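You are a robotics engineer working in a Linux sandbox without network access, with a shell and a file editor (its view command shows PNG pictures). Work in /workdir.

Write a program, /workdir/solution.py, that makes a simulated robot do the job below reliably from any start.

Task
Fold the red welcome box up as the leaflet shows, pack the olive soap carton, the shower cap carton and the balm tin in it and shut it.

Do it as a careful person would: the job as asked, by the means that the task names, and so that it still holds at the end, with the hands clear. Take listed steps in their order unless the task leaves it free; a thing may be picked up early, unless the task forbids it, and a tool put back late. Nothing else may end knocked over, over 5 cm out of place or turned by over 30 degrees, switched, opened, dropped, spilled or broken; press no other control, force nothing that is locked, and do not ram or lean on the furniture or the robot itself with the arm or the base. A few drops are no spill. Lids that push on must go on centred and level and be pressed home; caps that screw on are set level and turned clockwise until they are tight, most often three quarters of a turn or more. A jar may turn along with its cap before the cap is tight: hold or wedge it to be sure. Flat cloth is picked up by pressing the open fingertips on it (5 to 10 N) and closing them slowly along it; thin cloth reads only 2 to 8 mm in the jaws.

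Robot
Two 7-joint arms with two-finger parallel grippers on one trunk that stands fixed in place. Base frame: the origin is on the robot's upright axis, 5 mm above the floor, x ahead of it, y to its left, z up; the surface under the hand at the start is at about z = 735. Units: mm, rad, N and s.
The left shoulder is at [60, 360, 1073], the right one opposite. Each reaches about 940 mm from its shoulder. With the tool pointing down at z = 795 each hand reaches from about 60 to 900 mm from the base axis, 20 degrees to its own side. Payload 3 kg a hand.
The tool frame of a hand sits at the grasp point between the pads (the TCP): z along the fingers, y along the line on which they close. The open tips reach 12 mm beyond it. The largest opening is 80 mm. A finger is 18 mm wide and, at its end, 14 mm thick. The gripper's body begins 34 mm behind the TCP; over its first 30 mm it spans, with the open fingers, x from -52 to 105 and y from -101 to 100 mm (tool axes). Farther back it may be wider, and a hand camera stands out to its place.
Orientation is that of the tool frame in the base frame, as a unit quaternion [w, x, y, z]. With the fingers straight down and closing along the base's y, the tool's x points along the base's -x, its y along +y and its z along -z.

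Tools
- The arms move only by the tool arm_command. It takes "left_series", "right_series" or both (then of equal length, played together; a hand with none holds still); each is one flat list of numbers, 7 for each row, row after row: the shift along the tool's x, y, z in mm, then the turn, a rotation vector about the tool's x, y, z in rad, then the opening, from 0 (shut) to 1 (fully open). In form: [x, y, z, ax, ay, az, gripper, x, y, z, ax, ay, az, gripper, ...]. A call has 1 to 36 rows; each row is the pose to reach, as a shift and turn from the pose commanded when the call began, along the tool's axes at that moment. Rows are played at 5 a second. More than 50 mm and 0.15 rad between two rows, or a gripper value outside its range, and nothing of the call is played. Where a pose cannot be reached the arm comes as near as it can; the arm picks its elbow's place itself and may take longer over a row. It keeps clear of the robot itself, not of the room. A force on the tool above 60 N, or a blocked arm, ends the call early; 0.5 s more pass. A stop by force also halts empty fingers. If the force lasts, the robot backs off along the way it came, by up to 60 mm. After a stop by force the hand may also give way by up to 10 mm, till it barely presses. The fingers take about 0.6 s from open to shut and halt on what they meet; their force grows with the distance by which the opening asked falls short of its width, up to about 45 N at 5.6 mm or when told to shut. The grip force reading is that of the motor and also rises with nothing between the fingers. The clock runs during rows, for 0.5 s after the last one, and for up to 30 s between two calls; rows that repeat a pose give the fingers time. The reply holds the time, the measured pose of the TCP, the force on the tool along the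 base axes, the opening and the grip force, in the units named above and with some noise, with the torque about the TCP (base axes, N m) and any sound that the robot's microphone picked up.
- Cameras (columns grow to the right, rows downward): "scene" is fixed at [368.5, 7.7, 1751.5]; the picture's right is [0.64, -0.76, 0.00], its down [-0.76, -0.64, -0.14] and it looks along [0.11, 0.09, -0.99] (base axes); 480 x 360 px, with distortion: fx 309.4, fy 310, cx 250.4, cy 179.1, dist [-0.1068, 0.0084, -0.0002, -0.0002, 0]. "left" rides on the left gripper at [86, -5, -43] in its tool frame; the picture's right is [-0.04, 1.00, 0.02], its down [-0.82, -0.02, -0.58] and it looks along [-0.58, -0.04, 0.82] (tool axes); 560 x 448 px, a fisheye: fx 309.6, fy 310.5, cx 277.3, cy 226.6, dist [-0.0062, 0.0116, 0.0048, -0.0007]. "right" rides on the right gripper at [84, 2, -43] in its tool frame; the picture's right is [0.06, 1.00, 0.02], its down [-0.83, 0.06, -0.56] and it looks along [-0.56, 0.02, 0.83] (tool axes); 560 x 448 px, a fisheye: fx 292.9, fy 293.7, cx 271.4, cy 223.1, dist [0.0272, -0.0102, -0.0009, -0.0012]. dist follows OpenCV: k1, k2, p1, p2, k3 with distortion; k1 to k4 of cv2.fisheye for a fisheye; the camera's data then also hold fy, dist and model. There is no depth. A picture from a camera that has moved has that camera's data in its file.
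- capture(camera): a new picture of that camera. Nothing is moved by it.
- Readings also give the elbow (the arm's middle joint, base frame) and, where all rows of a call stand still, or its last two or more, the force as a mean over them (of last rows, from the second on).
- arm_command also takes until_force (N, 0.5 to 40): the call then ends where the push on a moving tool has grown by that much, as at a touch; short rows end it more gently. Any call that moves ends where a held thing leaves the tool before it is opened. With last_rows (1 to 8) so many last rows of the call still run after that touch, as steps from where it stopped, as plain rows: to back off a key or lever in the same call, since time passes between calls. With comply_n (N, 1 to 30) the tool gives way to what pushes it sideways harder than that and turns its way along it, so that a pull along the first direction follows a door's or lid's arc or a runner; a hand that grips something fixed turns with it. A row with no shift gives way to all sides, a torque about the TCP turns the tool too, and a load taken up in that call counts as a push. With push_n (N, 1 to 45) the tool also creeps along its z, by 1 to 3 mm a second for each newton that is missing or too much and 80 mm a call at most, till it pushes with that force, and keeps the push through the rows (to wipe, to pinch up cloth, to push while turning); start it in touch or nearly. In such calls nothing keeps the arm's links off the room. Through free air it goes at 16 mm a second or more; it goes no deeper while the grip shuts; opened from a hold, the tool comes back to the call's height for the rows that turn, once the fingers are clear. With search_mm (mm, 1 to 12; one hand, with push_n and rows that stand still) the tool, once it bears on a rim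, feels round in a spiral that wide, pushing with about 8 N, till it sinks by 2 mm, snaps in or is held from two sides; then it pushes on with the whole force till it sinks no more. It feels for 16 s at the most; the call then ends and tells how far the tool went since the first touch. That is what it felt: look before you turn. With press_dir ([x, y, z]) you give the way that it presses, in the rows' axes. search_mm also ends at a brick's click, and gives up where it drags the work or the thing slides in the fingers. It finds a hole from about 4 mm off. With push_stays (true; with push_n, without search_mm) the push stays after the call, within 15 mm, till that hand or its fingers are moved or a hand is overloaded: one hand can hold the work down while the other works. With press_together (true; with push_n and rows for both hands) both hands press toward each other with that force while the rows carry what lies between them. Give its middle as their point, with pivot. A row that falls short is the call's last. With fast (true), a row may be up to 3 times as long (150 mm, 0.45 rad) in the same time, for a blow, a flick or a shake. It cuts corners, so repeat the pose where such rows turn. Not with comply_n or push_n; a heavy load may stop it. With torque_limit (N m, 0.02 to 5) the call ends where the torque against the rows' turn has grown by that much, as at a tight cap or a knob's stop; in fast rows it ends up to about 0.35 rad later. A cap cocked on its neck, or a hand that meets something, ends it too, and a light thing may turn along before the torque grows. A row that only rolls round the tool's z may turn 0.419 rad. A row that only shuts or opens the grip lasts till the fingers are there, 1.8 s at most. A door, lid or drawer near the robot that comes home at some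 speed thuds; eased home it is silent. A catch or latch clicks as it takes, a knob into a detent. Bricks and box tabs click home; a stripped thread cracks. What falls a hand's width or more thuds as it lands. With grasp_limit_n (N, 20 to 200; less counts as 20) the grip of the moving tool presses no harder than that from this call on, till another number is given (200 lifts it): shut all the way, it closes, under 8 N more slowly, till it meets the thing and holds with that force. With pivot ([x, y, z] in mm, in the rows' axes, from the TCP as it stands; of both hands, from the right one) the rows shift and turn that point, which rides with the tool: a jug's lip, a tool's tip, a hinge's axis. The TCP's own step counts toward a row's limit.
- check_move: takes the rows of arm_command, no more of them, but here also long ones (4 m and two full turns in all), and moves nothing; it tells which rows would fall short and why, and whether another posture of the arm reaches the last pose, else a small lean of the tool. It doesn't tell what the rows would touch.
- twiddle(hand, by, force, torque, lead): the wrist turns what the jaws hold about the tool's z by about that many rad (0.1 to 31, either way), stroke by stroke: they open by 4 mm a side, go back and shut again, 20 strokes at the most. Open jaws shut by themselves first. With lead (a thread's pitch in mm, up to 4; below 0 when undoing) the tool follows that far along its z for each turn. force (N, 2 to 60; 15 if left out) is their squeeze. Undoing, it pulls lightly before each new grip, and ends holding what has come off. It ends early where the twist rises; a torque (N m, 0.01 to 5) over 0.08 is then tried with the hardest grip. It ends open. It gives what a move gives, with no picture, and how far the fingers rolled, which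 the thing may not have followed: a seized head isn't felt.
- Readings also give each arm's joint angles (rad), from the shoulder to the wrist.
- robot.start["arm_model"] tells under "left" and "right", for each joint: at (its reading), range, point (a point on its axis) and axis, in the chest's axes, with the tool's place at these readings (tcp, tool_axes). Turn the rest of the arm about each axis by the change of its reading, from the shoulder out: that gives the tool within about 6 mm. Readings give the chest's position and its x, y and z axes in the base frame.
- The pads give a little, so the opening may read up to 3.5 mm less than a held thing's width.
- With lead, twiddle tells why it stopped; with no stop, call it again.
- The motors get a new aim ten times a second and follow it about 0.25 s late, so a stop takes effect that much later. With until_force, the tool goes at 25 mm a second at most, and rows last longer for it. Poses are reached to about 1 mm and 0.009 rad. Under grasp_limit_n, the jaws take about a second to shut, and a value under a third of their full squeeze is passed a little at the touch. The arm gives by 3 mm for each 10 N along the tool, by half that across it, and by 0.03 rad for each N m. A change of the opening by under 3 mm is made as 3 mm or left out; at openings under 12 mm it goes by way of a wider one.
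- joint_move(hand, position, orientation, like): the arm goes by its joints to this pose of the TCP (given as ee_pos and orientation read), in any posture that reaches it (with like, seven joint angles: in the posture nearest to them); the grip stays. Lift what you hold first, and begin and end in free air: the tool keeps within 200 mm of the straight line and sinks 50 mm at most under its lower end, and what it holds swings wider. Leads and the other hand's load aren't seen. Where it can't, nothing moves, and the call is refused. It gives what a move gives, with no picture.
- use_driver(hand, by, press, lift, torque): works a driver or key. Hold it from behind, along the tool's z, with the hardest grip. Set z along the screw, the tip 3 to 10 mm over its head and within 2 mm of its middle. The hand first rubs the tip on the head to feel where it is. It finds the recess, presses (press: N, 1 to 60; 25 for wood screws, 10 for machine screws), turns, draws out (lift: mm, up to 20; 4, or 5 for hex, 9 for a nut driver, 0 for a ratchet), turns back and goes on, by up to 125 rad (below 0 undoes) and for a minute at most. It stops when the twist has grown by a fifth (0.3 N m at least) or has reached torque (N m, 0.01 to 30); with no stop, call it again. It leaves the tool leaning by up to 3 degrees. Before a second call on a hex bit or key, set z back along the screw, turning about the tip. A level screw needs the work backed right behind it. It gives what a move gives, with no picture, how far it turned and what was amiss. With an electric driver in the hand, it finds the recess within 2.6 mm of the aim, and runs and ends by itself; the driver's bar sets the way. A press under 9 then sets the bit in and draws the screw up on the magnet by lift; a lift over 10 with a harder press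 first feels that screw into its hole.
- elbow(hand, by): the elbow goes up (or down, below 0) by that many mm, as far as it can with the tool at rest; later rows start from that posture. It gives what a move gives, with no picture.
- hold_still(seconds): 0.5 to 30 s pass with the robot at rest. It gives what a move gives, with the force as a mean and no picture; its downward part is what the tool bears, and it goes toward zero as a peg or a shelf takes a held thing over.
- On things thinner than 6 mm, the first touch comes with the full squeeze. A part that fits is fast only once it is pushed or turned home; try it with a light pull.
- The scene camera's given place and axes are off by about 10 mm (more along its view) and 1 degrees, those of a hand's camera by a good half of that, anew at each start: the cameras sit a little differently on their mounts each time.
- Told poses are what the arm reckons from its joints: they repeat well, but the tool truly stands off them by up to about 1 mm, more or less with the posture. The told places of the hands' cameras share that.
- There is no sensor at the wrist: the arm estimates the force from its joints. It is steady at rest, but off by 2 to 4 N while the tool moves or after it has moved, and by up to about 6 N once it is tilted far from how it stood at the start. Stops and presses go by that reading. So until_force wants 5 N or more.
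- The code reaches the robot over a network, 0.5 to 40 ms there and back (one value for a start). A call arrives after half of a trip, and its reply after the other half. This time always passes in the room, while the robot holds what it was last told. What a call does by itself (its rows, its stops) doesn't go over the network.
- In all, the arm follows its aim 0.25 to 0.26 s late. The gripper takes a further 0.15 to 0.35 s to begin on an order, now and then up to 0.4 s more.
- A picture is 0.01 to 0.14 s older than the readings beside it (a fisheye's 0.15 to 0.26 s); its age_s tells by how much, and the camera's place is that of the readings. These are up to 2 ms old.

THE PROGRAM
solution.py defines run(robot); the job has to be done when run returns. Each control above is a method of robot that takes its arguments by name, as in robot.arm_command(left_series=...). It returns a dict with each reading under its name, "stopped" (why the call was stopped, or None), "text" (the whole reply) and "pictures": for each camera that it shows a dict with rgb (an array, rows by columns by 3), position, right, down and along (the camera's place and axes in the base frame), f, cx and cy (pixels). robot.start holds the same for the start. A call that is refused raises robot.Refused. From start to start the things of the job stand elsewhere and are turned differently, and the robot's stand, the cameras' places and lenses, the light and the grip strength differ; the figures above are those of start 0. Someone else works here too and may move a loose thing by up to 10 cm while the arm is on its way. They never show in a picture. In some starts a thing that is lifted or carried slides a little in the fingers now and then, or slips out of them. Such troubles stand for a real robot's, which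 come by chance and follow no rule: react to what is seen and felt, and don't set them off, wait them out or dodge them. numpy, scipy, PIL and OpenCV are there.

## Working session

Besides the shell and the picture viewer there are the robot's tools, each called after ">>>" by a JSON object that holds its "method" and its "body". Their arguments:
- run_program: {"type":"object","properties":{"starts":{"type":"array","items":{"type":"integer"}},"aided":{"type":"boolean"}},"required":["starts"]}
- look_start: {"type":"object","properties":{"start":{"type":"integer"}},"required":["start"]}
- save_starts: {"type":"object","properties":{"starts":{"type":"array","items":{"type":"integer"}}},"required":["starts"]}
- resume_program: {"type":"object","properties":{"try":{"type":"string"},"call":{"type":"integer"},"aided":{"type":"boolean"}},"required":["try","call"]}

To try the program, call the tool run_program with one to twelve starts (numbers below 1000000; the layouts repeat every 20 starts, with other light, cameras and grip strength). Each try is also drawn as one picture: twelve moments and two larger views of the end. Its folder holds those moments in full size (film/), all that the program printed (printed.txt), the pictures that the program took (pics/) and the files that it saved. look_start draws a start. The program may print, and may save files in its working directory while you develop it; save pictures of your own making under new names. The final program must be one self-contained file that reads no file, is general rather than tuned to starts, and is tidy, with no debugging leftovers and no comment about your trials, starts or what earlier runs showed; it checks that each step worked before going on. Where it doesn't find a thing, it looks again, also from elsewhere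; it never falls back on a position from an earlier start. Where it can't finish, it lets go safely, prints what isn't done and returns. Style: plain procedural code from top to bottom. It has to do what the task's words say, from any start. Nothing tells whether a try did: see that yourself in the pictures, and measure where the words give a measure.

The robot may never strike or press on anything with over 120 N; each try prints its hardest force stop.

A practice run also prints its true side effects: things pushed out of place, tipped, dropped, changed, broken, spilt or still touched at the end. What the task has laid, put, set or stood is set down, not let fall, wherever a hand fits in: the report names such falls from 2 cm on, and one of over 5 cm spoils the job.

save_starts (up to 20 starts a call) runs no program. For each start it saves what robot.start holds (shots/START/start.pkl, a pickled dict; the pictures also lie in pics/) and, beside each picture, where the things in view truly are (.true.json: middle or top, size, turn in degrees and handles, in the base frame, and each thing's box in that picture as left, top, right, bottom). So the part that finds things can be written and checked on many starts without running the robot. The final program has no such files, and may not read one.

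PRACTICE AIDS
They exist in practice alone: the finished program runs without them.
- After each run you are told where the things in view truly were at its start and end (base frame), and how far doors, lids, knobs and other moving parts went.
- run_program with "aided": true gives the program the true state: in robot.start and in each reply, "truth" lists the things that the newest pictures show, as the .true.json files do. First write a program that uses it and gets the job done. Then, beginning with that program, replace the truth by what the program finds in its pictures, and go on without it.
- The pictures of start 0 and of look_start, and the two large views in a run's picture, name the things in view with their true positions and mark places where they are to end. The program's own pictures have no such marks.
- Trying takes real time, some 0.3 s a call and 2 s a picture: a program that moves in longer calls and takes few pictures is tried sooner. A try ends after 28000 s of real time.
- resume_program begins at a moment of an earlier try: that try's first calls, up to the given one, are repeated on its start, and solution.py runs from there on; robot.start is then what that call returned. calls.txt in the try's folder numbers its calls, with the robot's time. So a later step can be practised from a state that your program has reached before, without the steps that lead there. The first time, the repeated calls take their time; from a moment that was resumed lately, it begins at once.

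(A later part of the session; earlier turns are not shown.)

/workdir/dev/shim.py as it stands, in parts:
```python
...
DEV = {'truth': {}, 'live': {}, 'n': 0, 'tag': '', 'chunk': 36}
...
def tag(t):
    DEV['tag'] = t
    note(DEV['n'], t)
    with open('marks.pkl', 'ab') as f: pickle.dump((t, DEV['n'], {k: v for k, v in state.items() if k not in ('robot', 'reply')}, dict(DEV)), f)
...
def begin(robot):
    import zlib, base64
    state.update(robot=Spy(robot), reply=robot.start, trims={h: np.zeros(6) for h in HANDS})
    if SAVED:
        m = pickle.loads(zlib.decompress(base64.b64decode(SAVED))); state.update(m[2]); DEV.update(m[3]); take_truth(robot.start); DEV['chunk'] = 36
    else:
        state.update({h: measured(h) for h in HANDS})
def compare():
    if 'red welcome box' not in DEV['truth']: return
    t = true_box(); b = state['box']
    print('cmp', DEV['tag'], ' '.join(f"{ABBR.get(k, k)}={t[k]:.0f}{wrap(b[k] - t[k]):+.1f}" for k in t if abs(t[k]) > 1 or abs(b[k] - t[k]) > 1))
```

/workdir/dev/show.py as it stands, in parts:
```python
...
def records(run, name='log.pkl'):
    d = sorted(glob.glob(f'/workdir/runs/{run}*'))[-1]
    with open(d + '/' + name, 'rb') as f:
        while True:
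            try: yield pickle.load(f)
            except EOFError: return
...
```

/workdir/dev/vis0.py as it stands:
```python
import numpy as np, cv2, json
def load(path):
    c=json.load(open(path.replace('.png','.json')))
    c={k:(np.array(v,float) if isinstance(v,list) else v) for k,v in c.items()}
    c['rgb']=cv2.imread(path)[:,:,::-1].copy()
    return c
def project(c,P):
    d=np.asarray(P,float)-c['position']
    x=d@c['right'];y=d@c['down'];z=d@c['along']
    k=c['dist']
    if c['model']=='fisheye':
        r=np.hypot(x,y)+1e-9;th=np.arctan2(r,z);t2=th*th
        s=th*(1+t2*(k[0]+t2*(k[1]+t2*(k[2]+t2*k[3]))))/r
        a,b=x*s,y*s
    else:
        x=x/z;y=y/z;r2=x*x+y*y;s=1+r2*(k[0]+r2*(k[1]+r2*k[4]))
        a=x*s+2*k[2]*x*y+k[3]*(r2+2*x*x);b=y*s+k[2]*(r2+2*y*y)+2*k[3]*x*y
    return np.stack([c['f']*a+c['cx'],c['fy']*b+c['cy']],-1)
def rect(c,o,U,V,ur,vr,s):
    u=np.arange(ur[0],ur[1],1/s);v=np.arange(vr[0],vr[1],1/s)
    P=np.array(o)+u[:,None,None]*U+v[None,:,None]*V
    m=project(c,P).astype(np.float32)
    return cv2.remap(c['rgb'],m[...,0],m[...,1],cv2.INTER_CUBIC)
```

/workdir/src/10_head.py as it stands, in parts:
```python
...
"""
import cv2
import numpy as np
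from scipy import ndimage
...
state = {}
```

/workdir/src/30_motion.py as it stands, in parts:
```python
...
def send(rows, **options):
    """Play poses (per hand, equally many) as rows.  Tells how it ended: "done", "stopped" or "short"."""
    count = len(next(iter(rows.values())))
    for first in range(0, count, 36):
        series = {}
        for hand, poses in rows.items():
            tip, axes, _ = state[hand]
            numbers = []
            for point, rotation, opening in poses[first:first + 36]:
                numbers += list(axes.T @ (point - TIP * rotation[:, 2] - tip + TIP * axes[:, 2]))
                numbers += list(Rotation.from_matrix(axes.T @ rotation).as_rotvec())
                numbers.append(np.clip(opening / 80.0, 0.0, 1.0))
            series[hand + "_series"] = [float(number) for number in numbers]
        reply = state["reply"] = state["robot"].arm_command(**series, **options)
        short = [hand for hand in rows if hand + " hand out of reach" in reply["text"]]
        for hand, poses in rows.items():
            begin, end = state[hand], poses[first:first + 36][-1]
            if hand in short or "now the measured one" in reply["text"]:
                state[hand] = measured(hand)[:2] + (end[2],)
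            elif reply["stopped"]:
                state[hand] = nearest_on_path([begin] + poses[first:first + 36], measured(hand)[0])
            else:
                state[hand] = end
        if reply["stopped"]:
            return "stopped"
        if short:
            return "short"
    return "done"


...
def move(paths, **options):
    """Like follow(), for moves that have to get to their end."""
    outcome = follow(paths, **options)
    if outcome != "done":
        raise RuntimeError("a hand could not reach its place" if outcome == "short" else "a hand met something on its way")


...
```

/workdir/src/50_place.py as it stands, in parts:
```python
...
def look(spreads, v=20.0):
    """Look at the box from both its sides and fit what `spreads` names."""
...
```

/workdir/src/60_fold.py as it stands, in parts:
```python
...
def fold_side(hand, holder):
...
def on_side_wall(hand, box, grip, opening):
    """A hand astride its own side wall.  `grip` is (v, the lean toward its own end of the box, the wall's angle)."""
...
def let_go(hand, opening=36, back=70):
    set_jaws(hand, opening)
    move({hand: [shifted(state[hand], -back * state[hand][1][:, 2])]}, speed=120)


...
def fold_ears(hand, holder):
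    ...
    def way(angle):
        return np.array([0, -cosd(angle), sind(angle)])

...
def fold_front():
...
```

```bash
cd /workdir && cat src/60_fold.py dev/shim.py dev/m1.py dev/m2.py dev/build.py dev/show.py
```

```text
# ---------------------------------------------------------------- folding

def leading_corner(rotation, way, opening=0.0):
    """The outer corner of the fingertips (tool axes) that lies farthest along `way`."""
    corners = [np.array([x, y * (opening / 2 + 13), 0.0]) for x in (-8.5, 8.5) for y in (-1, 1)]
    return max(corners, key=lambda corner: rotation @ corner @ way)


def facing_in(hand, lean=0.0):
    """A hand at its own side of the box, its camera and its wrist's lean pointing away from the other hand."""
    heading = 90 - 90 * SIDE[hand]
    return attitude(heading, lean * level(heading))


def press(hand, force, by=(0.0, 0.0, 0.0)):
    """Lower the fingertips onto the card under them and hold it down, drawing it by `by` (box frame)."""
    if not feel({hand: -20 * UP}):
        raise RuntimeError("the card was not under the holding hand")
    hold_down(hand, force, to_world(by) - to_world((0, 0, 0)))


def folding_pose(fold, angle, radius, lean=0.0):
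    """A finger's corner on the outer face of a panel that stands at `angle` about a crease on the table."""
    outward = level(fold["outward"])
    rotation = attitude(fold["heading"], lean * outward)
    along, normal = cosd(angle) * outward + sind(angle) * UP, sind(angle) * outward - cosd(angle) * UP
    spot = leading_corner(rotation, -normal if angle > 90 else -outward, fold["opening"])
    return pose(fold["crease"] + UP * CARD / 2 + radius * along + normal * CARD / 2, rotation, fold["opening"], spot)


def before_edge(fold):
    return shifted(folding_pose(fold, 0, fold["width"] + 9), 7 * UP)


def bite_edge(hand, fold):
    """Press a finger's upright corner into a flat panel's edge and lift that off the table."""
    if feel({hand: -11 * UP}, speed=6):
        fold["crease"] = fold["crease"] + UP * to_box(state[hand][0])[2]
    move({hand: [folding_pose(fold, 0, fold["width"] - BITE - 1)]}, speed=12)
    outward = level(fold["outward"])
    fold["crease"] = fold["crease"] + outward * (outward @ (to_box(measured(hand)[0]) - to_box(folding_pose(fold, 0, fold["width"])[0])))
    move({hand: [folding_pose(fold, angle, fold["width"] - BITE) for angle in range(0, 31, 5)]}, speed=12)


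def carry_over(hand, fold, final, dwell):
    """Carry a lifted panel on past upright to `final`, let the crease set, and let the panel come back."""
    angles = np.append(np.arange(36, final, 6), final)
    radii = np.interp(angles, [50, 100], [fold["width"] - BITE, 31])
    move({hand: [folding_pose(fold, angle, radius, np.interp(angle, [40, 110], [0, 12])) for angle, radius in zip(angles, radii)]}, speed=30)
    pause(dwell)
    move({hand: [folding_pose(fold, angle, 33, 12) for angle in np.linspace(final, 65, 7)]}, speed=60)


def fold_side(hand, holder):
    sign = SIDE[hand]
    fold = {"crease": np.array([sign * 86.5, 0, 0]), "width": 51.2, "outward": 90 - 90 * sign, "heading": 125 - 90 * sign, "opening": 0}
    travel({holder: pose((-sign * 56, 0, CARD + 10), facing_in(holder, 10), 60), hand: before_edge(fold)}, 90)
    press(holder, 26)
    bite_edge(hand, fold)
    carry_over(hand, fold, 138, 10)
    rise([hand])
    rise([holder], 90)
    state["box"]["side" + MARK[sign]] = 78.0


def on_side_wall(hand, box, grip, opening):
    """A hand astride its own side wall.  `grip` is (v, the lean toward its own end of the box, the wall's angle)."""
    sign, (v, lean, angle) = SIDE[hand], grip
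    rotation, shift = panel_frames(box)["base"]
    splay = turn((0, sign, 0), 90 - angle)
    return (rotation @ ([sign * 86.5, sign * v, 0] + splay @ (25 * UP)) + shift,
            rotation @ splay @ attitude(sign * 90, lean * level(sign * 90)), opening)


def grip_side_wall(hand, grip):
    ready = on_side_wall(hand, state["box"], grip, 44)
    travel({hand: shifted(ready, -30 * ready[1][:, 2])}, 100)
    move({hand: [ready]}, speed=25, until_force=15)
    if not 0.2 < set_jaws(hand, 0) < 6:
        raise RuntimeError("the side wall is not in the jaws")
    state["box"]["side" + MARK[SIDE[hand]]] = grip[2]


def let_go(hand, opening=36, back=70):
    set_jaws(hand, opening)
    move({hand: [shifted(state[hand], -back * state[hand][1][:, 2])]}, speed=120)


def carry(hand, grip, goal):
    """Slide, turn or tip the box to the goal by the side wall that the hand holds."""
    box = state["box"]
    places = [dict(box, **{key: box[key] + part * (goal[key] - box[key]) for key in ("x", "y", "yaw", "tipped")}) for part in np.linspace(0, 1, 13)[1:]]
    move({hand: [on_side_wall(hand, place, grip, 0) for place in places]}, speed=60, spin=20)
    state["box"] = places[-1]


def fold_ear(hand, end, final):
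    """Sweep the ear at the front (end -1) or back (end 1) of this hand's side wall round to `final`.

    The fingers lean away from the ear, so that only their tips push it, low down, where it doesn't tilt the wall.
    """
    sign = SIDE[hand]
    crease = panel_point("side" + MARK[sign], sign * 104, end * 63.1)
    path = []
    for angle in np.append(-35, np.linspace(0, final, 15)):
        along, normal = np.array([-sign * sind(angle), end * cosd(angle), 0]), np.array([sign * cosd(angle), end * sind(angle), 0])
        rotation = attitude(90 - 90 * sign, (sign * np.interp(angle, [0, 90, 130, 160], [7, 18, 18, 6]), end * np.interp(angle, [0, 60, 100, 140], [5, 15, 15, 8])))
        spot = (np.interp(angle, [70, 110], [-8.5, 8.5]), sign * end * np.interp(angle, [0, 40], [3, 13]), 0)
        lift = np.interp(angle, [10, 90], [0, 12])
        path.append(pose(crease + 40 * along + normal * CARD / 2 + lift * UP, rotation, 0, spot))
    travel({hand: path[0]}, 75)
    move({hand: path}, speed=60)
    pause(3)
    move({hand: path[:7:-2]}, speed=100)
    rise([hand], 55)
    state["box"][("front ear" if end < 0 else "back ear") + MARK[sign]] = 85.0


def fold_ears(hand, holder):
    grip = (0, 20, 76)
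    travel({hand: pose((SIDE[hand] * 170, -50, 100), facing_in(hand, 6), 0)}, 80)
    grip_side_wall(holder, grip)
    for end in (-1, 1):
        fold_ear(hand, end, 160)
    travel({hand: pose((SIDE[hand] * 170, 0, 100), facing_in(hand, 6), 0)}, 80)
    let_go(holder)
    state["box"]["side" + MARK[SIDE[holder]]] = 79.0


def rolling_pose(fold, wall, roll, radius, heading, lean, opening=None):
    """The inner finger on the inner wall's outer face, with the front wall at `wall` and the rest bent over by `roll`.

    Without an opening given, the outer finger lies against the upright front wall.
    """
    def way(angle):
        return np.array([0, -cosd(angle), sind(angle)])

    knuckle = np.array([fold["crease"][0], -66.6, CARD / 2]) + 51 * way(wall) + 6.8 * way(wall + roll / 2)
    normal = way(wall + roll - 90)
    rotation = attitude(heading, lean * level(-90))
    corner = knuckle + radius * way(wall + roll) + normal * CARD / 2
    inner = corner - 13 * rotation[:, 1]
    if wall + roll > 120:
        inner += normal * max(0.0, (corner - inner) @ normal)
    if opening is None:
        opening = (inner[1] + 68.6) / cosd(lean)
    return pose(inner + [0, fold["crease"][1] + 121, fold["crease"][2]], rotation, opening, (8.5, opening / 2, 0))


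def fold_front():
    fold = {"crease": np.array([20.0, -121, 0]), "width": 53.0, "outward": -90, "heading": 145, "opening": 70}
    grip = (34, 20, 90)
    travel({"right": pose((-160, -140, 150), attitude(180), 70)}, 150)
    grip_side_wall("left", grip)
    carry("left", grip, best_place([(u, v, 25, 0) for u, v in ((-90, -176), (90, -176), (-45, -265), (-95, -70), (190, 60))] + [(0, 55, 0, 70)], 25))
    travel({"right": before_edge(fold)}, 90)
    bite_edge("right", fold)
    angles = np.arange(35, 86, 5)
    move({"right": [folding_pose(fold, angle, np.interp(angle, [50, 85], [53 - BITE, 42])) for angle in angles]}, speed=25)
    curl = [(20, 66, 145, 0), (40, 68, 150, 0), (50, 72, 160, 5), (60, 78, 170, 10), (70, 86, 180, 16), (80, 96, 180, 22)]
    move({"right": [rolling_pose(fold, wall, roll, 39, heading, lean, 70) for wall, roll, heading, lean in curl]}, speed=30, spin=20)
    tag('roll')
    move({"right": [rolling_pose(fold, 80 + k, 96 + k / 2, 39 + k / 2, 180, 22, 70 - 3 * k) for k in range(1, 10)]}, speed=6)
    let_go("left", 30, 130)
    rolls = np.arange(100, 181, 5)
    move({"right": [rolling_pose(fold, 90, roll, np.interp(roll, [100, 180], [44, 33]), 180, np.interp(roll, [100, 150], [22, 0])) for roll in rolls]}, speed=10, spin=10)
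    set_jaws("right", 0)
    set_jaws("right", 40)
    rise(["right"])
    state["box"].update({"front wall": 90.0, "wall top": 90.0, "inner wall": 90.0, "side+": 90.0, "side-": 90.0, "front ear+": 90.0, "front ear-": 90.0})


# ---------------------------------------------------------------- development aids
import pickle, time, json
TRUE = {'side+':'right side','side-':'left side','front ear+':'right front ear','front ear-':'left front ear','back ear+':'right back ear','back ear-':'left back ear','front wall':'front wall','wall top':'wall top','inner wall':'inner wall','back wall':'back wall','lid':'lid','wing+':'right lid wing','wing-':'left lid wing','flap':'lid flap'}
ABBR = dict(zip(TRUE, 'S+ S- FE+ FE- BE+ BE- FW WT IW BW LID W+ W- FL'.split()))
DEV = {'truth': {}, 'live': {}, 'n': 0, 'tag': '', 'chunk': 36}
def note(*a):
    with open('log.txt', 'a') as f: print('#', *a, file=f)
def true_box():
    T = DEV['live']; b = T.get('red welcome box') or DEV['truth']['red welcome box']
    box = dict(x=b['centre'][0], y=b['centre'][1], z=DEV['z'], yaw=b['yaw'], tipped=0.0)
    for k, n in TRUE.items(): box[k] = DEV['truth'].get('red welcome box ' + n, {'now': 0.0})['now']
    def res(p):
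        F = panel_frames(dict(box, x=p[0], y=p[1], yaw=p[2], tipped=p[3])); r = list(F['base'][1] - b['centre']) + [0.3 * wrap(p[2] - b['yaw']), 0.3 * (p[3] - b['tilt'])]
        for k, n in TRUE.items():
            t = T.get('red welcome box ' + n)
            if t:
                _, c, w, _ = PANELS[k]; R, s = F[k]
                d = R.T @ (np.array(t['pivot']) - s) - [c[0], c[1], 0]
                r += [d @ [w[0], w[1], 0], d[2]] if ('ear' in k or 'wing' in k) else list(d)
        return r
    p = least_squares(res, [box['x'], box['y'], box['yaw'], b['tilt']]).x
    return dict(box, x=p[0], y=p[1], yaw=p[2], tipped=p[3])
def take_truth(r):
    if 'truth' in r:
        DEV['live'] = {t['name']: t for t in r['truth']}; DEV['truth'].update(DEV['live'])
        if 'z' not in DEV and 'red welcome box' in DEV['truth']: DEV['z'] = DEV['truth']['red welcome box']['foot_top_z'][0]
class Spy:
    def __init__(self, robot):
        self.robot = robot; self.start = robot.start; self.Refused = robot.Refused; take_truth(robot.start)
    def __getattr__(self, name):
        def call(**kw):
            r = getattr(self.robot, name)(**kw); DEV['n'] += 1; take_truth(r)
            rec = {k: v for k, v in r.items() if k != 'pictures'}
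            rec.update(call=name, n=DEV['n'], tag=DEV['tag'], kw={k: (len(v) // 7 if k.endswith('series') else v) for k, v in kw.items()}, box=dict(state.get('box') or {}))
            with open('log.pkl', 'ab') as f: pickle.dump(rec, f)
            return r
        return call
def tag(t):
    DEV['tag'] = t
    note(DEV['n'], t)
    with open('marks.pkl', 'ab') as f: pickle.dump((t, DEV['n'], {k: v for k, v in state.items() if k not in ('robot', 'reply')}, dict(DEV)), f)
_send = send
def send(rows, **options):
    c = DEV['chunk']; n = len(next(iter(rows.values())))
    if options or c >= 36: return _send(rows, **options)
    for i in range(0, n, c):
        out = _send({h: p[i:i + c] for h, p in rows.items()})
        if out != 'done': break
    return out
def true_room():
    free = np.ones((MAP_X.size, MAP_Y.size), np.uint8)
    for n, t in DEV['truth'].items():
        if 'welcome box' in n or 'size' not in t or 'centre' not in t or t['foot_top_z'][1] < DEV['z'] + 5: continue
        P = np.array([(a * t['size'][0] / 2, b * t['size'][1] / 2, 0) for a, b in ((1, 1), (-1, 1), (-1, -1), (1, -1))]) @ turn(UP, t['yaw']).T + t['centre']
        cv2.fillPoly(free, [np.round(np.stack([P[:, 1] - MAP_Y[0], P[:, 0] - MAP_X[0]], 1) / CELL).astype(np.int32)], 0)
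    state['room'] = (ndimage.distance_transform_edt(free) - ndimage.distance_transform_edt(1 - free)) * CELL
    t = DEV['truth']['box leaflet']; n = level(t['yaw'] + 90)[:2]
    state['edge'] = (n, n @ t['centre'][:2] - 96 - 385)
def begin(robot):
    import zlib, base64
    state.update(robot=Spy(robot), reply=robot.start, trims={h: np.zeros(6) for h in HANDS})
    if SAVED:
        m = pickle.loads(zlib.decompress(base64.b64decode(SAVED))); state.update(m[2]); DEV.update(m[3]); take_truth(robot.start); DEV['chunk'] = 36
    else:
        state.update({h: measured(h) for h in HANDS})
def compare():
    if 'red welcome box' not in DEV['truth']: return
    t = true_box(); b = state['box']
    print('cmp', DEV['tag'], ' '.join(f"{ABBR.get(k, k)}={t[k]:.0f}{wrap(b[k] - t[k]):+.1f}" for k in t if abs(t[k]) > 1 or abs(b[k] - t[k]) > 1))
def run(robot):
    begin(robot)
    tag('survey'); views = survey(); first = state['box']; compare()
    goal = best_place(outline_needs(30) + [(-25, -195, 25, 0), (50, -280, 0, -999), (220, -90, 0, -999), (-155, 0, 20, 20)])
    print(goal['x'], goal['y'], state['edge'])
    for k in range(4):
        tag('slide%d' % k)
        way = sliding_way(goal)
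        total = abs(way[-1]['yaw'] - way[0]['yaw'])
        DEV['chunk'] = 6
        slide_blank(way[:len(way) // 2 + 1] if total > 75 else way)
        DEV['chunk'] = 36
        print(look({})); compare()
        b = state['box']
        if abs(b['yaw'] - goal['yaw']) < 6 and np.hypot(b['x'] - goal['x'], b['y'] - goal['y']) < 15: break
    tag('sides'); DEV['chunk'] = 6
    fold_pair(86.5, 51.2, 0, 138, 10); DEV['chunk'] = 36
    state['box'].update({'side+': 78, 'side-': 78})
    print(look({'side+': 10, 'side-': 10})); compare()
    tag('ears')
def run(robot):
    begin(robot)
    go = lambda t: STAGES.index(t) >= STAGES.index(first) and not tag(t)
    STAGES = ['sides', 'ears', 'front', 'back']; first = DEV['tag']
    if go('sides'):
        fold_side('left', 'right')
        fold_side('right', 'left')
        print(look({'side+': 10, 'side-': 10})); compare()
    if go('ears'):
        DEV['chunk'] = 8
        fold_ears('left', 'right')
        fold_ears('right', 'left'); DEV['chunk'] = 36
        print(look({'side+': 10, 'side-': 10})); compare()
    if go('front'):
        DEV['chunk'] = 6
        fold_front(); DEV['chunk'] = 36
        print(look({'side+': 10, 'side-': 10})); compare()
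    tag('back')
"""build.py MAIN [RUN TAG]: solution.py from src + shim + dev/MAIN.py, with the state at TAG of RUN."""
import sys, glob, pickle, base64, zlib
src = ''.join(open(f).read() for f in sorted(glob.glob('/workdir/src/*.py')))
if len(sys.argv) > 1:
    src += '\n' + open('/workdir/dev/shim.py').read(); saved = None
    if len(sys.argv) > 2:
        sys.path.insert(0, '/workdir/dev'); from show import records
        m = [m for m in records(sys.argv[2], 'marks.pkl') if m[0] == sys.argv[3]][0]
        saved = base64.b64encode(zlib.compress(pickle.dumps(m))).decode(); print('resume at call', m[1])
    src += f'\nSAVED = {saved!r}\n' + open(f'/workdir/dev/{sys.argv[1]}.py').read()
open('/workdir/solution.py', 'w').write(src); compile(src, 'solution.py', 'exec')
import sys, pickle, glob, os
exec(''.join(open(f).read() for f in sorted(glob.glob('/workdir/src/[123]0_*.py'))) + open('/workdir/dev/shim.py').read())
def records(run, name='log.pkl'):
    d = sorted(glob.glob(f'/workdir/runs/{run}*'))[-1]
    with open(d + '/' + name, 'rb') as f:
        while True:
            try: yield pickle.load(f)
            except EOFError: return
def fmt(a, n=0): return ','.join(f'{x:.{n}f}' for x in a)
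if __name__ == '__main__':
    run = sys.argv[1]; want = sys.argv[2] if len(sys.argv) > 2 else ''
    lo, hi = (map(int, want.split('-')) if want[:1].isdigit() else (0, 9999))
    exec(open('/workdir/dev/geo.py').read()); pics = []
    prev = {}; lasttag = None; pb = ''
    for r in records(run):
        take_truth(r)
        if r['call'] == 'capture': continue
        if not (lo <= r['n'] <= hi) or (want and not want[0].isdigit() and not any(r['tag'].startswith(w) for w in want.split(','))): continue
        if r['tag'] != lasttag: print('==', r['tag']); lasttag = r['tag']
        state['reply'] = r; state['box'] = r['box'] if 'yaw' in r['box'] else dict(x=0, y=0, z=0, yaw=0)
        B = turn(UP, state['box']['yaw']); s = f"{r['n']} t{r.get('t', 0):.0f}"
        for h in HANDS:
            if h + '_ee_pos' in r and (h + '_series' in r['kw'] or np.linalg.norm(force_on(h)) > 6):
                s += f" {h[0].upper() if h + '_series' in r['kw'] else h[0]}({fmt(to_box(measured(h)[0]), 1)})F({fmt(B.T @ force_on(h))})"
                if prev.get(h) != round(measured(h)[2]): s += f'w{measured(h)[2]:.1f}'; prev[h] = round(measured(h)[2])
        if 'red welcome box' in DEV['truth']:
            b = true_box(); q = fmt(list(to_box([b['x'], b['y'], b['z']])[:2]) + [wrap(b['yaw'] - state['box']['yaw']), b['tipped']]).replace('-0', '0')
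            if q != pb: s += f' box({q})'; pb = q
            for k in TRUE:
                if abs(prev.get(k, 0) - b[k]) >= 1: s += f' {ABBR[k]}{b[k]:.0f}'; prev[k] = b[k]
            s += ' [' + ' '.join(near({h: measured(h) for h in HANDS}, b)) + ']'
            if len(sys.argv) > 3 and str(r['n']) in sys.argv[3].split(','): pics += [picture({h: measured(h) for h in HANDS}, b, v) for v in eval(sys.argv[4])]
        if r['stopped']: s += ' STOP ' + ('' if 'until_force' in r['kw'] and 'passed' not in r['stopped'] else r['stopped'][:60])
        for l in r['text'].split('\n'):
            if l and not l.startswith(('t:', 'left_', 'right_', 'chest', 'stopped in', 'stops so', 'left joints', 'right joints')): s += ' | ' + l.replace('out of reach, approached as far as the arm can', 'SHORT')[:170]
        print(s.replace(' []', '').replace('-0,', '0,').replace('-0)', '0)'))
    if pics:
        c = 3 if len(pics) != 4 else 2; pics += [pics[0] * 0] * (-len(pics) % min(c, len(pics)))
        cv2.imwrite('/workdir/tmp/a.png', np.vstack([np.hstack(pics[i:i + c]) for i in range(0, len(pics), c)]))
```

```bash
cd /workdir && cat dev/geo.py dev/v.py dev/maps.py; ls runs | tail -8; ls runs/025*; ls start0/pics
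```

```text
import mujoco
def bx(x, y, h): return [(a, b, -c) for a in x for b in y for c in h]
def cyl(r, hs): return [(r * np.cos(t), r * np.sin(t), -h) for t in np.arange(12) * np.pi / 6 for h in hs]
PARTS = {'body': bx((-20, 20), (-102, 102), (46,)) + bx((-22, 22), (-102, 102), (115,)) + bx((-31, 31), (-35, 35), (100, 138)) + bx((-18, 18), (-90, 90), (138,)),
         'block': bx((-52, -30), (-18, 18), (62, 100)), 'cam': bx((75, 112), (-20, 20), (45, 85)), 'rod': bx((30,), (-8, 8), (98, 112)) + bx((90,), (-8, 8), (70, 85)),
         'l7': cyl(44, (112, 165)), 'l6': cyl(47, (165, 275)),
         'f+': bx((-9, 9), (0, 14), (0,)) + bx((-10, 10), (0, 26), (46,)), 'f-': bx((-9, 9), (0, -14), (0,)) + bx((-10, 10), (0, -26), (46,))}
SH = {f'{h[0].upper()}.{k}': v for h in HANDS for k, v in PARTS.items()}
SH.update({ABBR.get(k, k): [(u, v, z) for u, v in p[3] for z in (-1.5, 1.5)] for k, p in PANELS.items()})
SH['table'] = bx((-900, 900), (-900, 900), (0, 100))
NAMES = list(SH)
xml = '<mujoco><asset>' + ''.join(f'<mesh name="m{i}" vertex="{" ".join(str(x / 1000) for p in v for x in p)}"/>' for i, v in enumerate(SH.values())) + '</asset><worldbody>' + ''.join(f'<body mocap="true"><geom type="mesh" mesh="m{i}"/></body>' for i in range(len(SH))) + '</worldbody></mujoco>'
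GM = mujoco.MjModel.from_xml_string(xml); GD = mujoco.MjData(GM)
def put(n, R, p):
    i = NAMES.index(n); GD.mocap_pos[i] = np.array(p) / 1000; GD.mocap_quat[i] = np.roll(Rotation.from_matrix(R).as_quat(), 1); PLACED[n] = np.array(SH[n]) @ R.T + p
PLACED = {}
def stage(hands, box):
    for h, (p, R, w) in hands.items():
        for k in PARTS: put(f'{h[0].upper()}.{k}', R, p + R[:, 1] * w / 2 * {'f+': 1, 'f-': -1}.get(k, 0))
    for k, (R, p) in panel_frames(box).items(): put(ABBR.get(k, k), R, p)
    put('table', np.eye(3), [500, 0, box['z']]); mujoco.mj_kinematics(GM, GD)
def near(hands, box, lim=8):
    stage(hands, box); out = []; hh = (99, '')
    for i, a in enumerate(NAMES):
        for j, b in enumerate(NAMES):
            if '.' not in a or j <= i or a[:2] == b[:2]: continue
            d = 1000 * mujoco.mj_geomDistance(GM, GD, i, j, 0.04, None)
            if '.' in b: hh = min(hh, (d, f'{a}~{b}:{d:.0f}'))
            elif d < (1 if a[2] == 'f' else lim): out.append(f'{a}~{b}:{d:.0f}')
    return out + [hh[1]] * (hh[0] < 30)
def picture(hands, box, view, s=1.3, size=(420, 560), centre=(0, 30, 70)):
    from scipy.spatial import ConvexHull
    stage(hands, box); az, el = view
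    f = -np.array([cosd(az) * cosd(el), sind(az) * cosd(el), sind(el)]); r = np.array([-sind(az), cosd(az), 0]); A = np.stack([r, np.cross(f, r), f], 1)
    im = np.full(size + (3,), 255, np.uint8); zb = np.full(size, 1e9); yy, xx = np.mgrid[:size[0], :size[1]]; ids = np.zeros(size, np.int32)
    for k, (n, P) in enumerate(PLACED.items()):
        if n == 'table': continue
        Q = (to_box(P) - centre) @ A * s + [size[1] / 2, size[0] / 2, 0]; H = ConvexHull(Q)
        col = np.array((200, 170, 120) if n[:2] == 'L.' else (120, 200, 130) if n[:2] == 'R.' else (90, 90, 250))
        for t, e in zip(H.simplices, H.equations):
            if e[2] > -1e-3: continue
            m = np.zeros(size, np.uint8); cv2.fillConvexPoly(m, np.round(Q[t, :2]).astype(np.int32), 1)
            z = np.clip(-(e[0] * xx + e[1] * yy + e[3]) / e[2], Q[t, 2].min(), Q[t, 2].max()); m = (m > 0) & (z < zb)
            zb[m] = z[m]; ids[m] = k + 1; im[m] = col * (0.75 - 0.25 * (e[:3] @ [0.4, 0.7, 0.6]))
    im[(ids != np.roll(ids, 1, 0)) | (ids != np.roll(ids, 1, 1))] = 0
    return im
import sys, pickle, glob, os, time, json
exec(''.join(open(f).read() for f in sorted(glob.glob('/workdir/src/*.py'))) + open('/workdir/dev/shim.py').read())
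state['trims'] = {h: np.zeros(6) for h in HANDS}
def rundir(run): return sorted(glob.glob(f'/workdir/runs/{run}*'))[-1]
def records(run, name='log.pkl'):
    with open(rundir(run) + '/' + name, 'rb') as f:
        while True:
            try: yield pickle.load(f)
            except EOFError: return
def load(path):
    c = json.load(open(path.replace('.png', '.json')))
    c = {k: (np.array(v, float) if isinstance(v, list) else v) for k, v in c.items()}
    c['rgb'] = cv2.imread(path)[:, :, ::-1].copy()
    return as_view(path.split('_')[-1][:-4], c)
def draw(view, box, s=1, matches=False):
    im = cv2.resize(np.clip(view['rgb'][:, :, ::-1] * 1.3, 0, 255).astype(np.uint8), None, fx=s, fy=s, interpolation=cv2.INTER_CUBIC)
    n, p, w = rim_samples(); P = placed(box, n, p); vis = first_hits(box, eye(view)[0], P)[1] > 0.999
    for q in project(view, P[vis]): cv2.circle(im, tuple(np.round((q + 0.5) * s - 0.5).astype(int)), 0 if s < 3 else 1, (0, 255, 255), -1)
    if matches:
        for q in outline_matches(view, box, 3)[2]: cv2.circle(im, tuple(np.round((q + 0.5) * s - 0.5).astype(int)), 1, (255, 255, 0), -1)
    return im
def sheet(ims, cols, name='tmp/a.png'):
    ims = list(ims); ims += [ims[0] * 0] * (-len(ims) % cols)
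    cv2.imwrite('/workdir/' + name, np.vstack([np.hstack(ims[i:i + cols]) for i in range(0, len(ims), cols)]))
def brief(b): return ' '.join(f"{ABBR.get(k, k)}={v:.1f}" for k, v in b.items() if abs(v) > 0.5)
import sys; sys.path.insert(0,'dev')
from vis0 import *
import pickle
def truth(i):
    T={}
    for c in ['scene','left','right']:
        for t in json.load(open(f'shots/{i}/pics/000_{c}.true.json'))['things']: T[t['name']]=t
    return T
if __name__=='__main__':
  out=[]
  for i in range(20):
    d=pickle.load(open(f'shots/{i}/start.pkl','rb'));T=truth(i)
    z=T['red welcome box']['foot_top_z'][0];s=0.32
    im=rect(d['pictures']['scene'],[0,0,z],np.array([-1.,0,0]),np.array([0,-1.,0]),(-1000,-50),(-750,450),s)[:,:,::-1].copy()
    im=cv2.convertScaleAbs(im,alpha=1.4)
    px=lambda x,y:(int((750-y)*s),int((1000-x)*s))
    for x in range(100,1000,100):
        for y in range(-400,750,100): cv2.circle(im,px(x,y),2 if (x==500 or y==0) else 1,(255,255,255),-1)
    cv2.circle(im,px(60,-360),int(780*s),(0,255,255),1)
    cv2.putText(im,str(i),(5,20),0,0.7,(0,255,255),2)
    out.append(im)
  cv2.imwrite('tmp/a.png',np.vstack([np.hstack(out[r*5:r*5+5]) for r in range(4)]))
018_start17
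019_start37
020_start18
021_start18
022_start18
023_start18
024_start18
025_start18
calls.txt
film
film.png
log.pkl
log.txt
marks.pkl
pics
printed.txt
solution.py
000_left.json
000_left.png
000_right.json
000_right.png
000_scene.json
000_scene.png
```

View /workdir/start0/pics/000_scene.png

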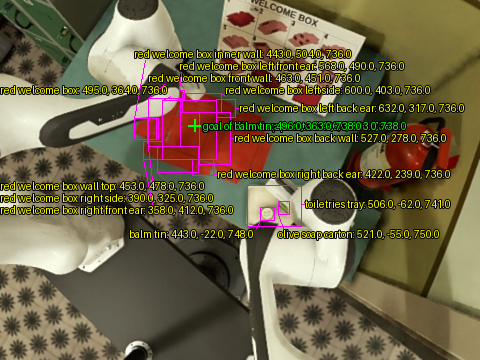

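View /workdir/runs/025_start18/film.png

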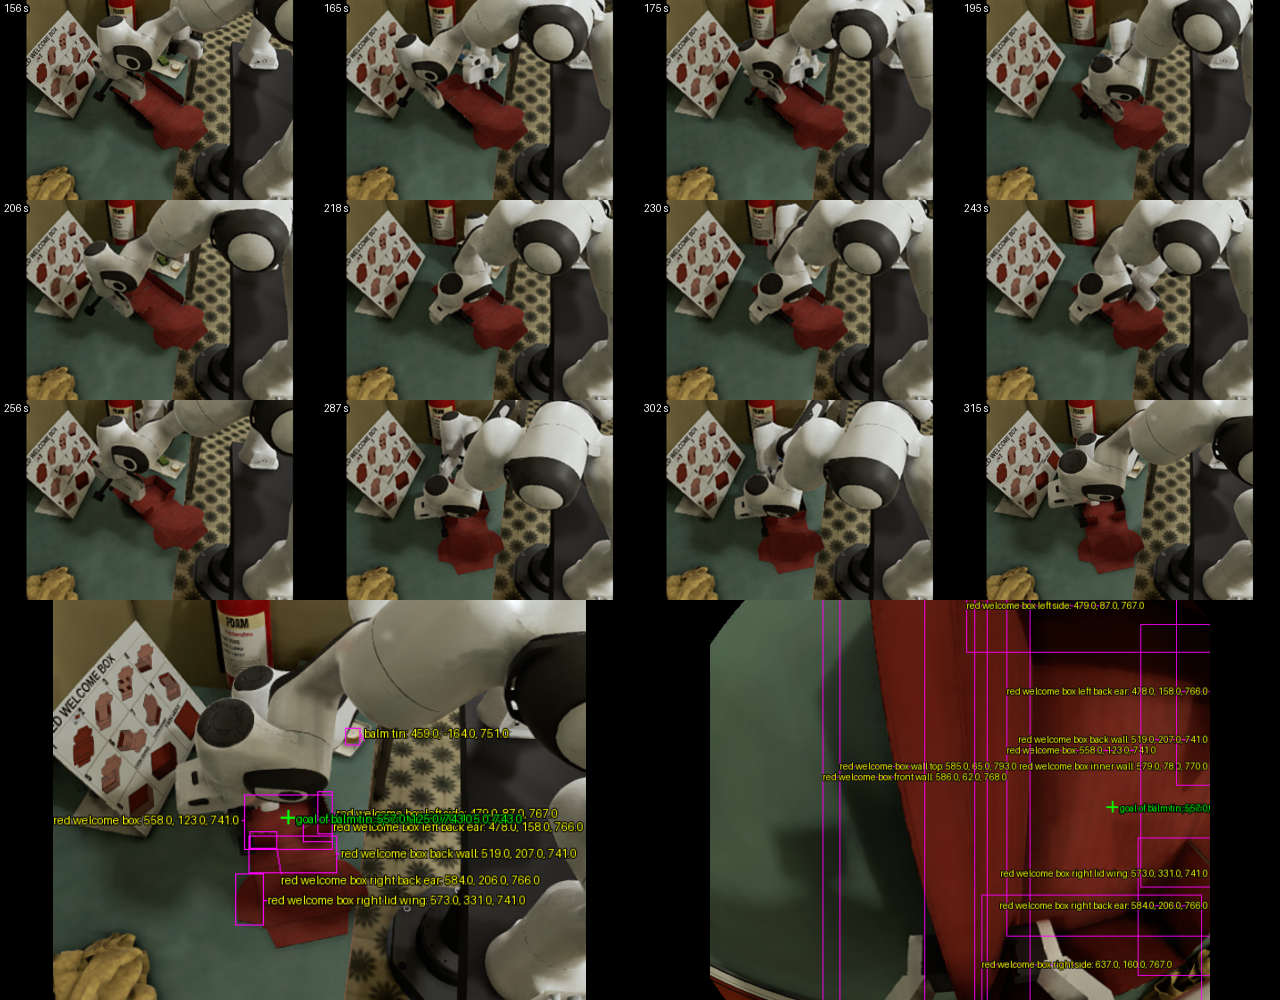

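```bash
cd /workdir && ls tmp pics | head -60; sed -i "s/elif d < (1 if a\[2\] == 'f' else lim): out.append/elif d != 0 and d < (-2.5 if a[2] == 'f' else lim): out.append/" dev/geo.py; sed -i "s/if '.' in b: hh = min/if '.' in b and d == 0: continue\n            if '.' in b: hh = min/" dev/geo.py; python3 dev/show.py 025 150-200
```

```text
pics:

tmp:
a.png
b.png
c.png
scenes0.png
scenes1.png
== front
151 t256 R(-160.5,-138.6,150.4)F(-1,0,0)w69.8 box(0,2,0,0) S+76 S-68 FE+87 FE-85 BE+88 BE-87
152 t258 R(-161.2,-139.4,150.1)F(-1,1,0)
153 t260 L(121.4,31.6,138.5)F(-1,-1,2)w43.5
154 t262 L(86.8,43.7,100.2)F(0,0,1)
155 t262 L(86.3,43.6,75.1)F(0,0,1)
156 t264 L(85.9,44.0,53.9)F(0,-1,0)
157 t265 L(86.0,33.8,27.0)F(0,-1,-1) [L.body~BE+:4]
158 t267 L(86.0,33.8,27.3)F(1,-1,0)w2.7 box(-1,2,0,0) S+90
159 t269 L(119.4,16.0,27.1)F(-1,0,3) box(27,9,-16,0)
160 t271 L(144.8,-1.7,27.0)F(0,-1,5) box(54,16,-31,0)
161 t272 R(-45.4,-234.5,116.9)F(-2,-1,-1) box(-1,2,0,0)
162 t274 R(-0.6,-228.2,27.3)F(0,0,0)
163 t275 R(-0.7,-228.3,27.6)F(0,0,0)
164 t276 R(-0.8,-228.0,7.0)F(-1,-1,2)
165 t279 R(-0.6,-227.3,1.2)F(0,1,2) STOP 
166 t281 R(-0.8,-214.7,1.3)F(-1,-4,0) box(-1,3,0,0)
167 t282 R(-1.5,-212.1,11.4)F(-1,-5,-1) box(0,4,0,0) FW4 WT2 IW2 [R.f+~IW:-3]
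168 t284 l(87.1,37.0,26.9)F(1,6,1) R(-0.8,-208.8,23.2)F(-1,-7,-1)w69.3 box(0,5,0,0) FW7 WT6 IW5 [R.f+~IW:-3]
169 t285 l(87.1,37.0,26.9)F(1,7,0) R(-0.7,-208.3,25.0)F(0,-7,-1) [R.f+~IW:-3]
170 t287 l(87.6,37.4,27.5)F(3,7,0) R(-0.5,-189.7,44.3)F(-3,-9,3) box(0,6,0,0) FW0 WT37 IW18 [R.f+~IW:-3]
171 t288 R(0.1,-167.9,46.3)F(1,-4,4)w69.6 box(-1,4,0,0) WT67 IW16 [R.f+~IW:-3]
172 t290 R(1.3,-154.7,69.9)F(-1,-1,-2) box(-1,2,0,0) FW23 WT59 IW12
173 t292 R(12.5,-125.4,78.1)F(-1,-2,2) box(-1,3,0,0) FW49
174 t294 R(25.0,-98.7,67.2)F(-1,-1,2) box(-1,2,0,0) FW64 WT65 IW13
175 t295 R(29.5,-74.2,52.0)F(-1,0,6) S-72 FE+89 FE-113 FW82 WT67 [L.block~R.body:23]
== roll
176 t297 R(29.4,-68.2,50.3)F(1,-1,5)w64.3 S-76 FE-121 FW85 WT70 [L.block~R.body:21]
177 t299 R(29.0,-62.2,49.1)F(1,-3,5)w58.3 box(-2,2,0,0) S-79 FE-126 FW88 WT73 [L.block~R.body:19]
178 t301 R(29.5,-56.4,48.4)F(0,-1,4)w52.5 box(-1,2,0,0) S-83 FE+90 FE-130 FW90 WT74 IW12 [L.block~R.body:18]
179 t302 R(29.9,-51.3,48.2)F(0,-5,4)w46.4 box(-1,3,0,0) S-86 FE+92 FE-129 WT77 [L.body~R.body:14]
180 t304 R(29.5,-49.4,47.3)F(-1,-4,5)w43.2 box(-1,4,0,0) S-87 FE+96 FE-128 WT78 [L.body~R.body:12]
181 t305 L(86.2,34.1,27.2)F(1,-1,0)w29.7 box(-1,5,0,0) S+88 FE+95 FE-112 WT79 [L.body~R.body:8]
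182 t307 L(86.3,78.6,149.1)F(-1,0,0) box(-2,5,0,0) FE-97 WT81
183 t308 R(29.4,-46.0,41.8)F(0,1,3)w40.4 box(-1,5,0,0) S+89 S-89 FE-94 WT91 IW14
184 t311 R(29.5,-48.4,38.2)F(0,0,6)w33.8 box(-1,2,0,0) S+91 S-90 FE+93 WT98 IW19
185 t312 R(29.8,-50.6,35.3)F(-2,-1,10)w26.6 box(-1,3,0,0) FE-93 IW36 [L.f-~R.body:25]
186 t315 R(30.5,-53.5,30.8)F(-1,1,0)w21.0 box(-1,4,0,1) S+90 FE+90 FE-90 FW89 WT94 IW61 [L.f-~R.body:24] STOP stopped in row 6 (right hand): the held thing left the tool;
```

```bash
cd /workdir && python3 - <<'E'
import sys; sys.path.insert(0,'dev')
from show import records
for r in records('025'):
    if r['n'] in (165,186): print(repr(r['stopped'])); print([l for l in r['text'].split('\n') if not l.startswith(('left_','right_','chest'))])
E
```

```text
"stopped in row 10 (right hand): the force on the tool changed by as much as was asked; the commanded pose now lies on the row's line, as far along as the tool got"
['t: 279.0', "right joints allow a turn about the tool's z of: [1.92, -4.712]", "stopped in row 10 (right hand): the force on the tool changed by as much as was asked; the commanded pose now lies on the row's line, as far along as the tool got"]
'stopped in row 6 (right hand): the held thing left the tool; the commanded pose is now the measured one'
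['t: 314.8', "right joints allow a turn about the tool's z of: [2.269, -4.363]", 'stopped in row 6 (right hand): the held thing left the tool; the commanded pose is now the measured one']
```

```bash
cd /workdir && python3 - <<'E'
import re
p='src/30_motion.py'; s=open(p).read()
s=s.replace('''    count = len(next(iter(rows.values())))
    for first in range(0, count, 36):
        series = {}
''','''    first = 0
    while first < len(next(iter(rows.values()))):
        series = {}
''').replace('''        if reply["stopped"]:
            return "stopped"
        if short:
            return "short"
    return "done"
''','''        if "left the tool" in (reply["stopped"] or ""):
            first += int(re.search(r"row (\\d+)", reply["stopped"]).group(1))
        elif reply["stopped"] or short:
            return "stopped" if reply["stopped"] else "short"
        else:
            first += 36
    return "done"
''').replace('''Tells how it ended: "done", "stopped" or "short"."""''','''Tells how it ended: "done", "stopped" or "short".

    Card that folds away between the jaws ends a call as a lost thing would, so the rows go on after such a stop.
    """''')
open(p,'w').write(s)
p='src/10_head.py'; s=open(p).read()
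s=s.replace('import cv2\n','import re\n\nimport cv2\n'); open(p,'w').write(s)
p='src/60_fold.py'; s=open(p).read()
s=s.replace('6.8 * way(wall + roll / 2)','6.8 * way(wall + min(0.83 * roll, 93))')
s=s.replace('''    tag('roll')
''','''    state["fold"] = fold


def roll_front():
    fold = state["fold"]
''').replace('''    let_go(holder)
    state["box"]["side"''','''    move({holder: [on_side_wall(holder, state["box"], (0, 20, 92), 0)]}, spin=20)
    let_go(holder)
    state["box"]["side"''')
open(p,'w').write(s)
E
cat > dev/m2.py <<'E'
def run(robot):
    begin(robot)
    go = lambda t: STAGES.index(t) >= STAGES.index(first) and not tag(t)
    STAGES = ['sides', 'ears', 'front', 'roll', 'back']; first = DEV['tag']
    if go('sides'):
        fold_side('left', 'right')
        fold_side('right', 'left')
        print(look({'side+': 10, 'side-': 10})); compare()
    if go('ears'):
        fold_ears('right', 'left')
        fold_ears('left', 'right')
        print(look({'side+': 10, 'side-': 10})); compare()
    if go('front'):
        DEV['chunk'] = 8
        fold_front()
    if go('roll'):
        DEV['chunk'] = 6
        roll_front(); DEV['chunk'] = 36
        print(look({'side+': 10, 'side-': 10})); compare()
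    tag('back')
E
python3 dev/build.py m2 022 ears
```

```text
resume at call 95
```

>>> {"method": "resume_program", "body": {"try": "022", "call": 95, "aided": true}}

```text
refused: try: one of 014_start1, 015_start17, 016_start17, 017_start17, 018_start17, 019_start37, 020_start18, 021_start18, 022_start18, 023_start18, 024_start18, 025_start18
```

>>> {"method": "resume_program", "body": {"try": "022_start18", "call": 95, "aided": true}}

```text
start 18: the program ran to its end; ended at 316 s after 85 calls; force stops 0; side effects: none; picture: runs/026_start18/film.png
truly, at the start (base frame, mm): red welcome box middle [567.0, 247.0, 741.0], turned 164.0 degrees; olive soap carton middle [529.0, -200.0, 753.0], turned 131.0 degrees; red welcome box inside top [567.0, 245.0, 742.0], turned 164.0 degrees; shower cap carton middle [634.0, -197.0, 752.0], turned -31.0 degrees; balm tin middle [459.0, -164.0, 751.0], turned 43.0 degrees; red welcome box front wall middle [593.0, 336.0, 741.0], turned to -0.0 degrees (shut 90.0, open 0.0); red welcome box wall top middle [601.0, 363.0, 741.0], turned to -0.0 degrees (shut 90.0, open 0.0); red welcome box right side middle [460.0, 278.0, 741.0], turned to -0.0 degrees (shut 90.0, open 0.0); red welcome box right front ear middle [485.0, 367.0, 741.0], turned to -0.0 degrees (shut 90.0, open 0.0); red welcome box inner wall middle [609.0, 391.0, 741.0], turned to -0.0 degrees (shut 90.0, open 0.0); toiletries tray middle [549.0, -189.0, 745.0], turned 72.0 degrees; red welcome box back wall middle [542.0, 158.0, 741.0], turned to -0.0 degrees (shut 90.0, open 0.0); fire extinguisher middle [804.0, -422.0, 908.0], turned -177.0 degrees; red welcome box right back ear middle [434.0, 190.0, 741.0],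 turned to 0.0 degrees (shut 90.0, open 0.0); red welcome box left side middle [675.0, 216.0, 741.0], turned to -0.0 degrees (shut 90.0, open 0.0); red welcome box left front ear middle [701.0, 305.0, 741.0], turned to -0.0 degrees (shut 90.0, open 0.0)
truly, at the end (base frame, mm): red welcome box middle [560.0, 120.0, 741.0], turned 25.0 degrees; olive soap carton middle [529.0, -200.0, 753.0], turned 131.0 degrees; red welcome box inside top [560.0, 122.0, 742.0], turned 25.0 degrees; shower cap carton middle [634.0, -197.0, 752.0], turned -31.0 degrees; balm tin middle [459.0, -164.0, 751.0], turned 43.0 degrees; red welcome box left side middle [479.0, 83.0, 766.0], turned to 82.4 degrees (shut 90.0, open 0.0); red welcome box right side middle [642.0, 158.0, 766.0], turned to 82.3 degrees (shut 90.0, open 0.0); red welcome box left back ear middle [477.0, 154.0, 770.0], turned to 86.1 degrees (shut 90.0, open 0.0); red welcome box right back ear middle [589.0, 205.0, 770.0], turned to 86.8 degrees (shut 90.0, open 0.0); red welcome box left front ear middle [532.0, 35.0, 770.0], turned to 85.9 degrees (shut 90.0, open 0.0); red welcome box right front ear middle [643.0, 86.0, 770.0], turned to 86.2 degrees (shut 90.0, open 0.0); red welcome box inner wall middle [590.0, 55.0, 795.0], turned to 56.4 degrees (shut 90.0, open 0.0); red welcome box front wall middle [595.0, 45.0, 761.0], turned to 52.0 degrees (shut 90.0, open 0.0); red welcome box back wall middle [522.0, 204.0, 741.0], turned to 0.1 degrees (shut 90.0, open 0.0); red welcome box right lid wing middle [576.0, 328.0, 741.0], turned to 0.5 degrees (shut 90.0, open 0.0); red welcome box left lid wing middle [393.0, 244.0, 741.0], turned to 0.0 degrees (shut 90.0, open 0.0)
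truly, parts that move: red welcome box front wall turns from 90 (shut) to 0 (open) degrees: -0 at the start, -0 to 90.5 on the way, 52 at the end; red welcome box wall top turns from 90 (shut) to 0 (open) degrees: -0 at the start, -0 to 98.4 on the way, 54.7 at the end; red welcome box right side turns from 90 (shut) to 0 (open) degrees: -0 at the start, -0 to 91.6 on the way, 82.3 at the end; red welcome box right front ear turns from 90 (shut) to 0 (open) degrees: -0 at the start, -1.2 to 153.1 on the way, 86.2 at the end; red welcome box inner wall turns from 90 (shut) to 0 (open) degrees: -0 at the start, -0 to 109.6 on the way, 56.4 at the end; red welcome box back wall turns from 90 (shut) to 0 (open) degrees: -0 at the start, -0.3 to 0.2 on the way, 0.1 at the end; red welcome box right back ear turns from 90 (shut) to 0 (open) degrees: 0 at the start, -1.2 to 154.8 on the way, 86.8 at the end; red welcome box left side turns from 90 (shut) to 0 (open) degrees: -0 at the start, -0 to 91.9 on the way, 82.4 at the end
0.8611111111111112
cmp ears x=541+1.6 y=69-0.7 z=739-0.7 yaw=56+0.0 S+=69+2.8 S-=81+4.1 FE+=86-0.9 FE-=86-0.5 BE+=87-2.3 BE-=87-1.8
0.7142857142857143
cmp roll x=560+0.6 y=120-1.3 z=739-0.7 yaw=25-0.1 S+=82+0.9 S-=82+4.9 FE+=86+3.8 FE-=86+4.1 BE+=87-1.8 BE-=86-1.1 FW=52+38.0 WT=55+35.3 IW=56+33.6
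```

```bash
cd /workdir && python3 dev/show.py 026 front,roll | tail -n +8
```

```text
148 t261 L(128.3,10.7,27.4)F(-1,-1,3) box(35,11,-21,0)
149 t263 L(144.7,-1.5,27.3)F(1,1,3) box(53,16,-31,0)
150 t265 R(-23.3,-231.1,103.7)F(-1,1,0) box(0,1,0,0)
151 t266 R(-0.9,-227.4,27.0)F(1,0,0)
152 t268 R(-0.3,-227.7,7.4)F(-2,1,3)
153 t270 R(0.1,-227.0,1.4)F(0,0,1) box(-1,2,0,0) STOP 
154 t272 R(-0.3,-214.4,1.5)F(-1,-5,1) box(0,3,0,0) [R.f+~IW:-3]
155 t274 R(-1.4,-212.0,13.4)F(-1,-5,0) box(0,4,0,0) FW4 WT2 IW2 [R.f+~IW:-3]
156 t276 l(87.7,37.6,27.5)F(3,7,1) R(-1.1,-208.1,25.2)F(-3,-8,1)w69.3 box(0,5,0,0) FW7 WT7 IW6 [R.f+~IW:-3]
157 t278 l(87.5,37.2,27.6)F(1,6,2) R(-0.1,-181.0,46.2)F(-1,-5,5)w69.5 FW0 WT50 IW18 [R.f+~IW:-3]
158 t279 R(0.1,-168.5,45.7)F(-1,-3,4) box(0,4,0,0) WT66 [R.f+~IW:-4]
159 t281 R(2.9,-141.5,76.4)F(-1,-4,1) box(-1,2,0,0) FW34 WT60 IW13
160 t283 R(20.5,-104.8,71.4)F(1,-4,1) FE+88 FW61 WT64
161 t286 R(29.7,-70.9,48.3)F(0,0,5) S-82 FE+89 FE-104 FW84 WT72 IW15 [L.block~R.body:21]
== roll
162 t287 R(29.0,-65.5,46.5)F(0,-2,3)w64.2 S-85 FE-109 FW87 WT75 [R.f-~WT:-33 L.block~R.body:20]
163 t289 R(29.2,-59.7,46.1)F(2,0,3)w58.3 S-87 FW90 WT77 IW13 [L.block~R.body:19]
164 t291 R(29.1,-55.0,45.0)F(0,-2,3)w52.2 box(-1,3,0,0) S-88 FE-98 WT80 [L.body~R.body:16]
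165 t292 R(29.2,-48.2,43.4)F(-1,-3,5)w46.0 FE-96 WT84 [L.body~R.body:9]
166 t294 R(29.5,-45.3,43.3)F(-1,-2,4)w43.0 box(-1,2,0,0) WT85 [L.body~R.body:7]
167 t295 L(86.5,34.6,27.5)F(-1,-1,0)w29.7 box(-1,3,0,0) [L.body~R.body:5]
168 t297 L(86.6,78.5,149.3)F(0,0,0) FE-94 WT86
169 t299 R(29.0,-45.9,37.4)F(0,0,5)w40.2 box(-1,2,0,0) S-90 FE-93 WT97
170 t301 R(29.5,-47.4,35.0)F(0,0,6)w33.8 box(0,3,0,0) WT98 IW24
171 t303 R(29.3,-50.2,30.9)F(-1,2,6)w28.1 box(-1,3,0,0) IW42 [L.f-~R.body:26]
172 t305 R(30.4,-54.5,28.7)F(-4,3,12)w19.3 box(0,3,0,0) FE-92 IW60 [L.f-~R.body:25]
173 t307 R(31.3,-57.4,29.2)F(-3,3,16)w15.4 box(1,2,0,0) S+89 S-89 FE-90 WT84 IW82
174 t308 R(31.7,-59.9,28.9)F(-4,-1,15)w9.2 box(2,3,0,0) WT70 IW110 [L.f-~R.body:30]
175 t310 R(31.8,-59.8,29.3)F(-1,1,2)w40.0 box(2,-1,0,0) FW87 WT68 IW76 [L.f-~R.body:30]
176 t312 R(29.3,-59.7,89.7)F(1,0,1) box(0,0,0,0) S+82 S-82 FE+86 FE-86 FW52 WT55 IW56 [L.block~R.body:26]
177 t315 L(150.5,20.5,170.3)F(1,0,2)w80.0 R(-149.5,20.3,169.0)F(-1,0,0)w80.0
178 t316
```

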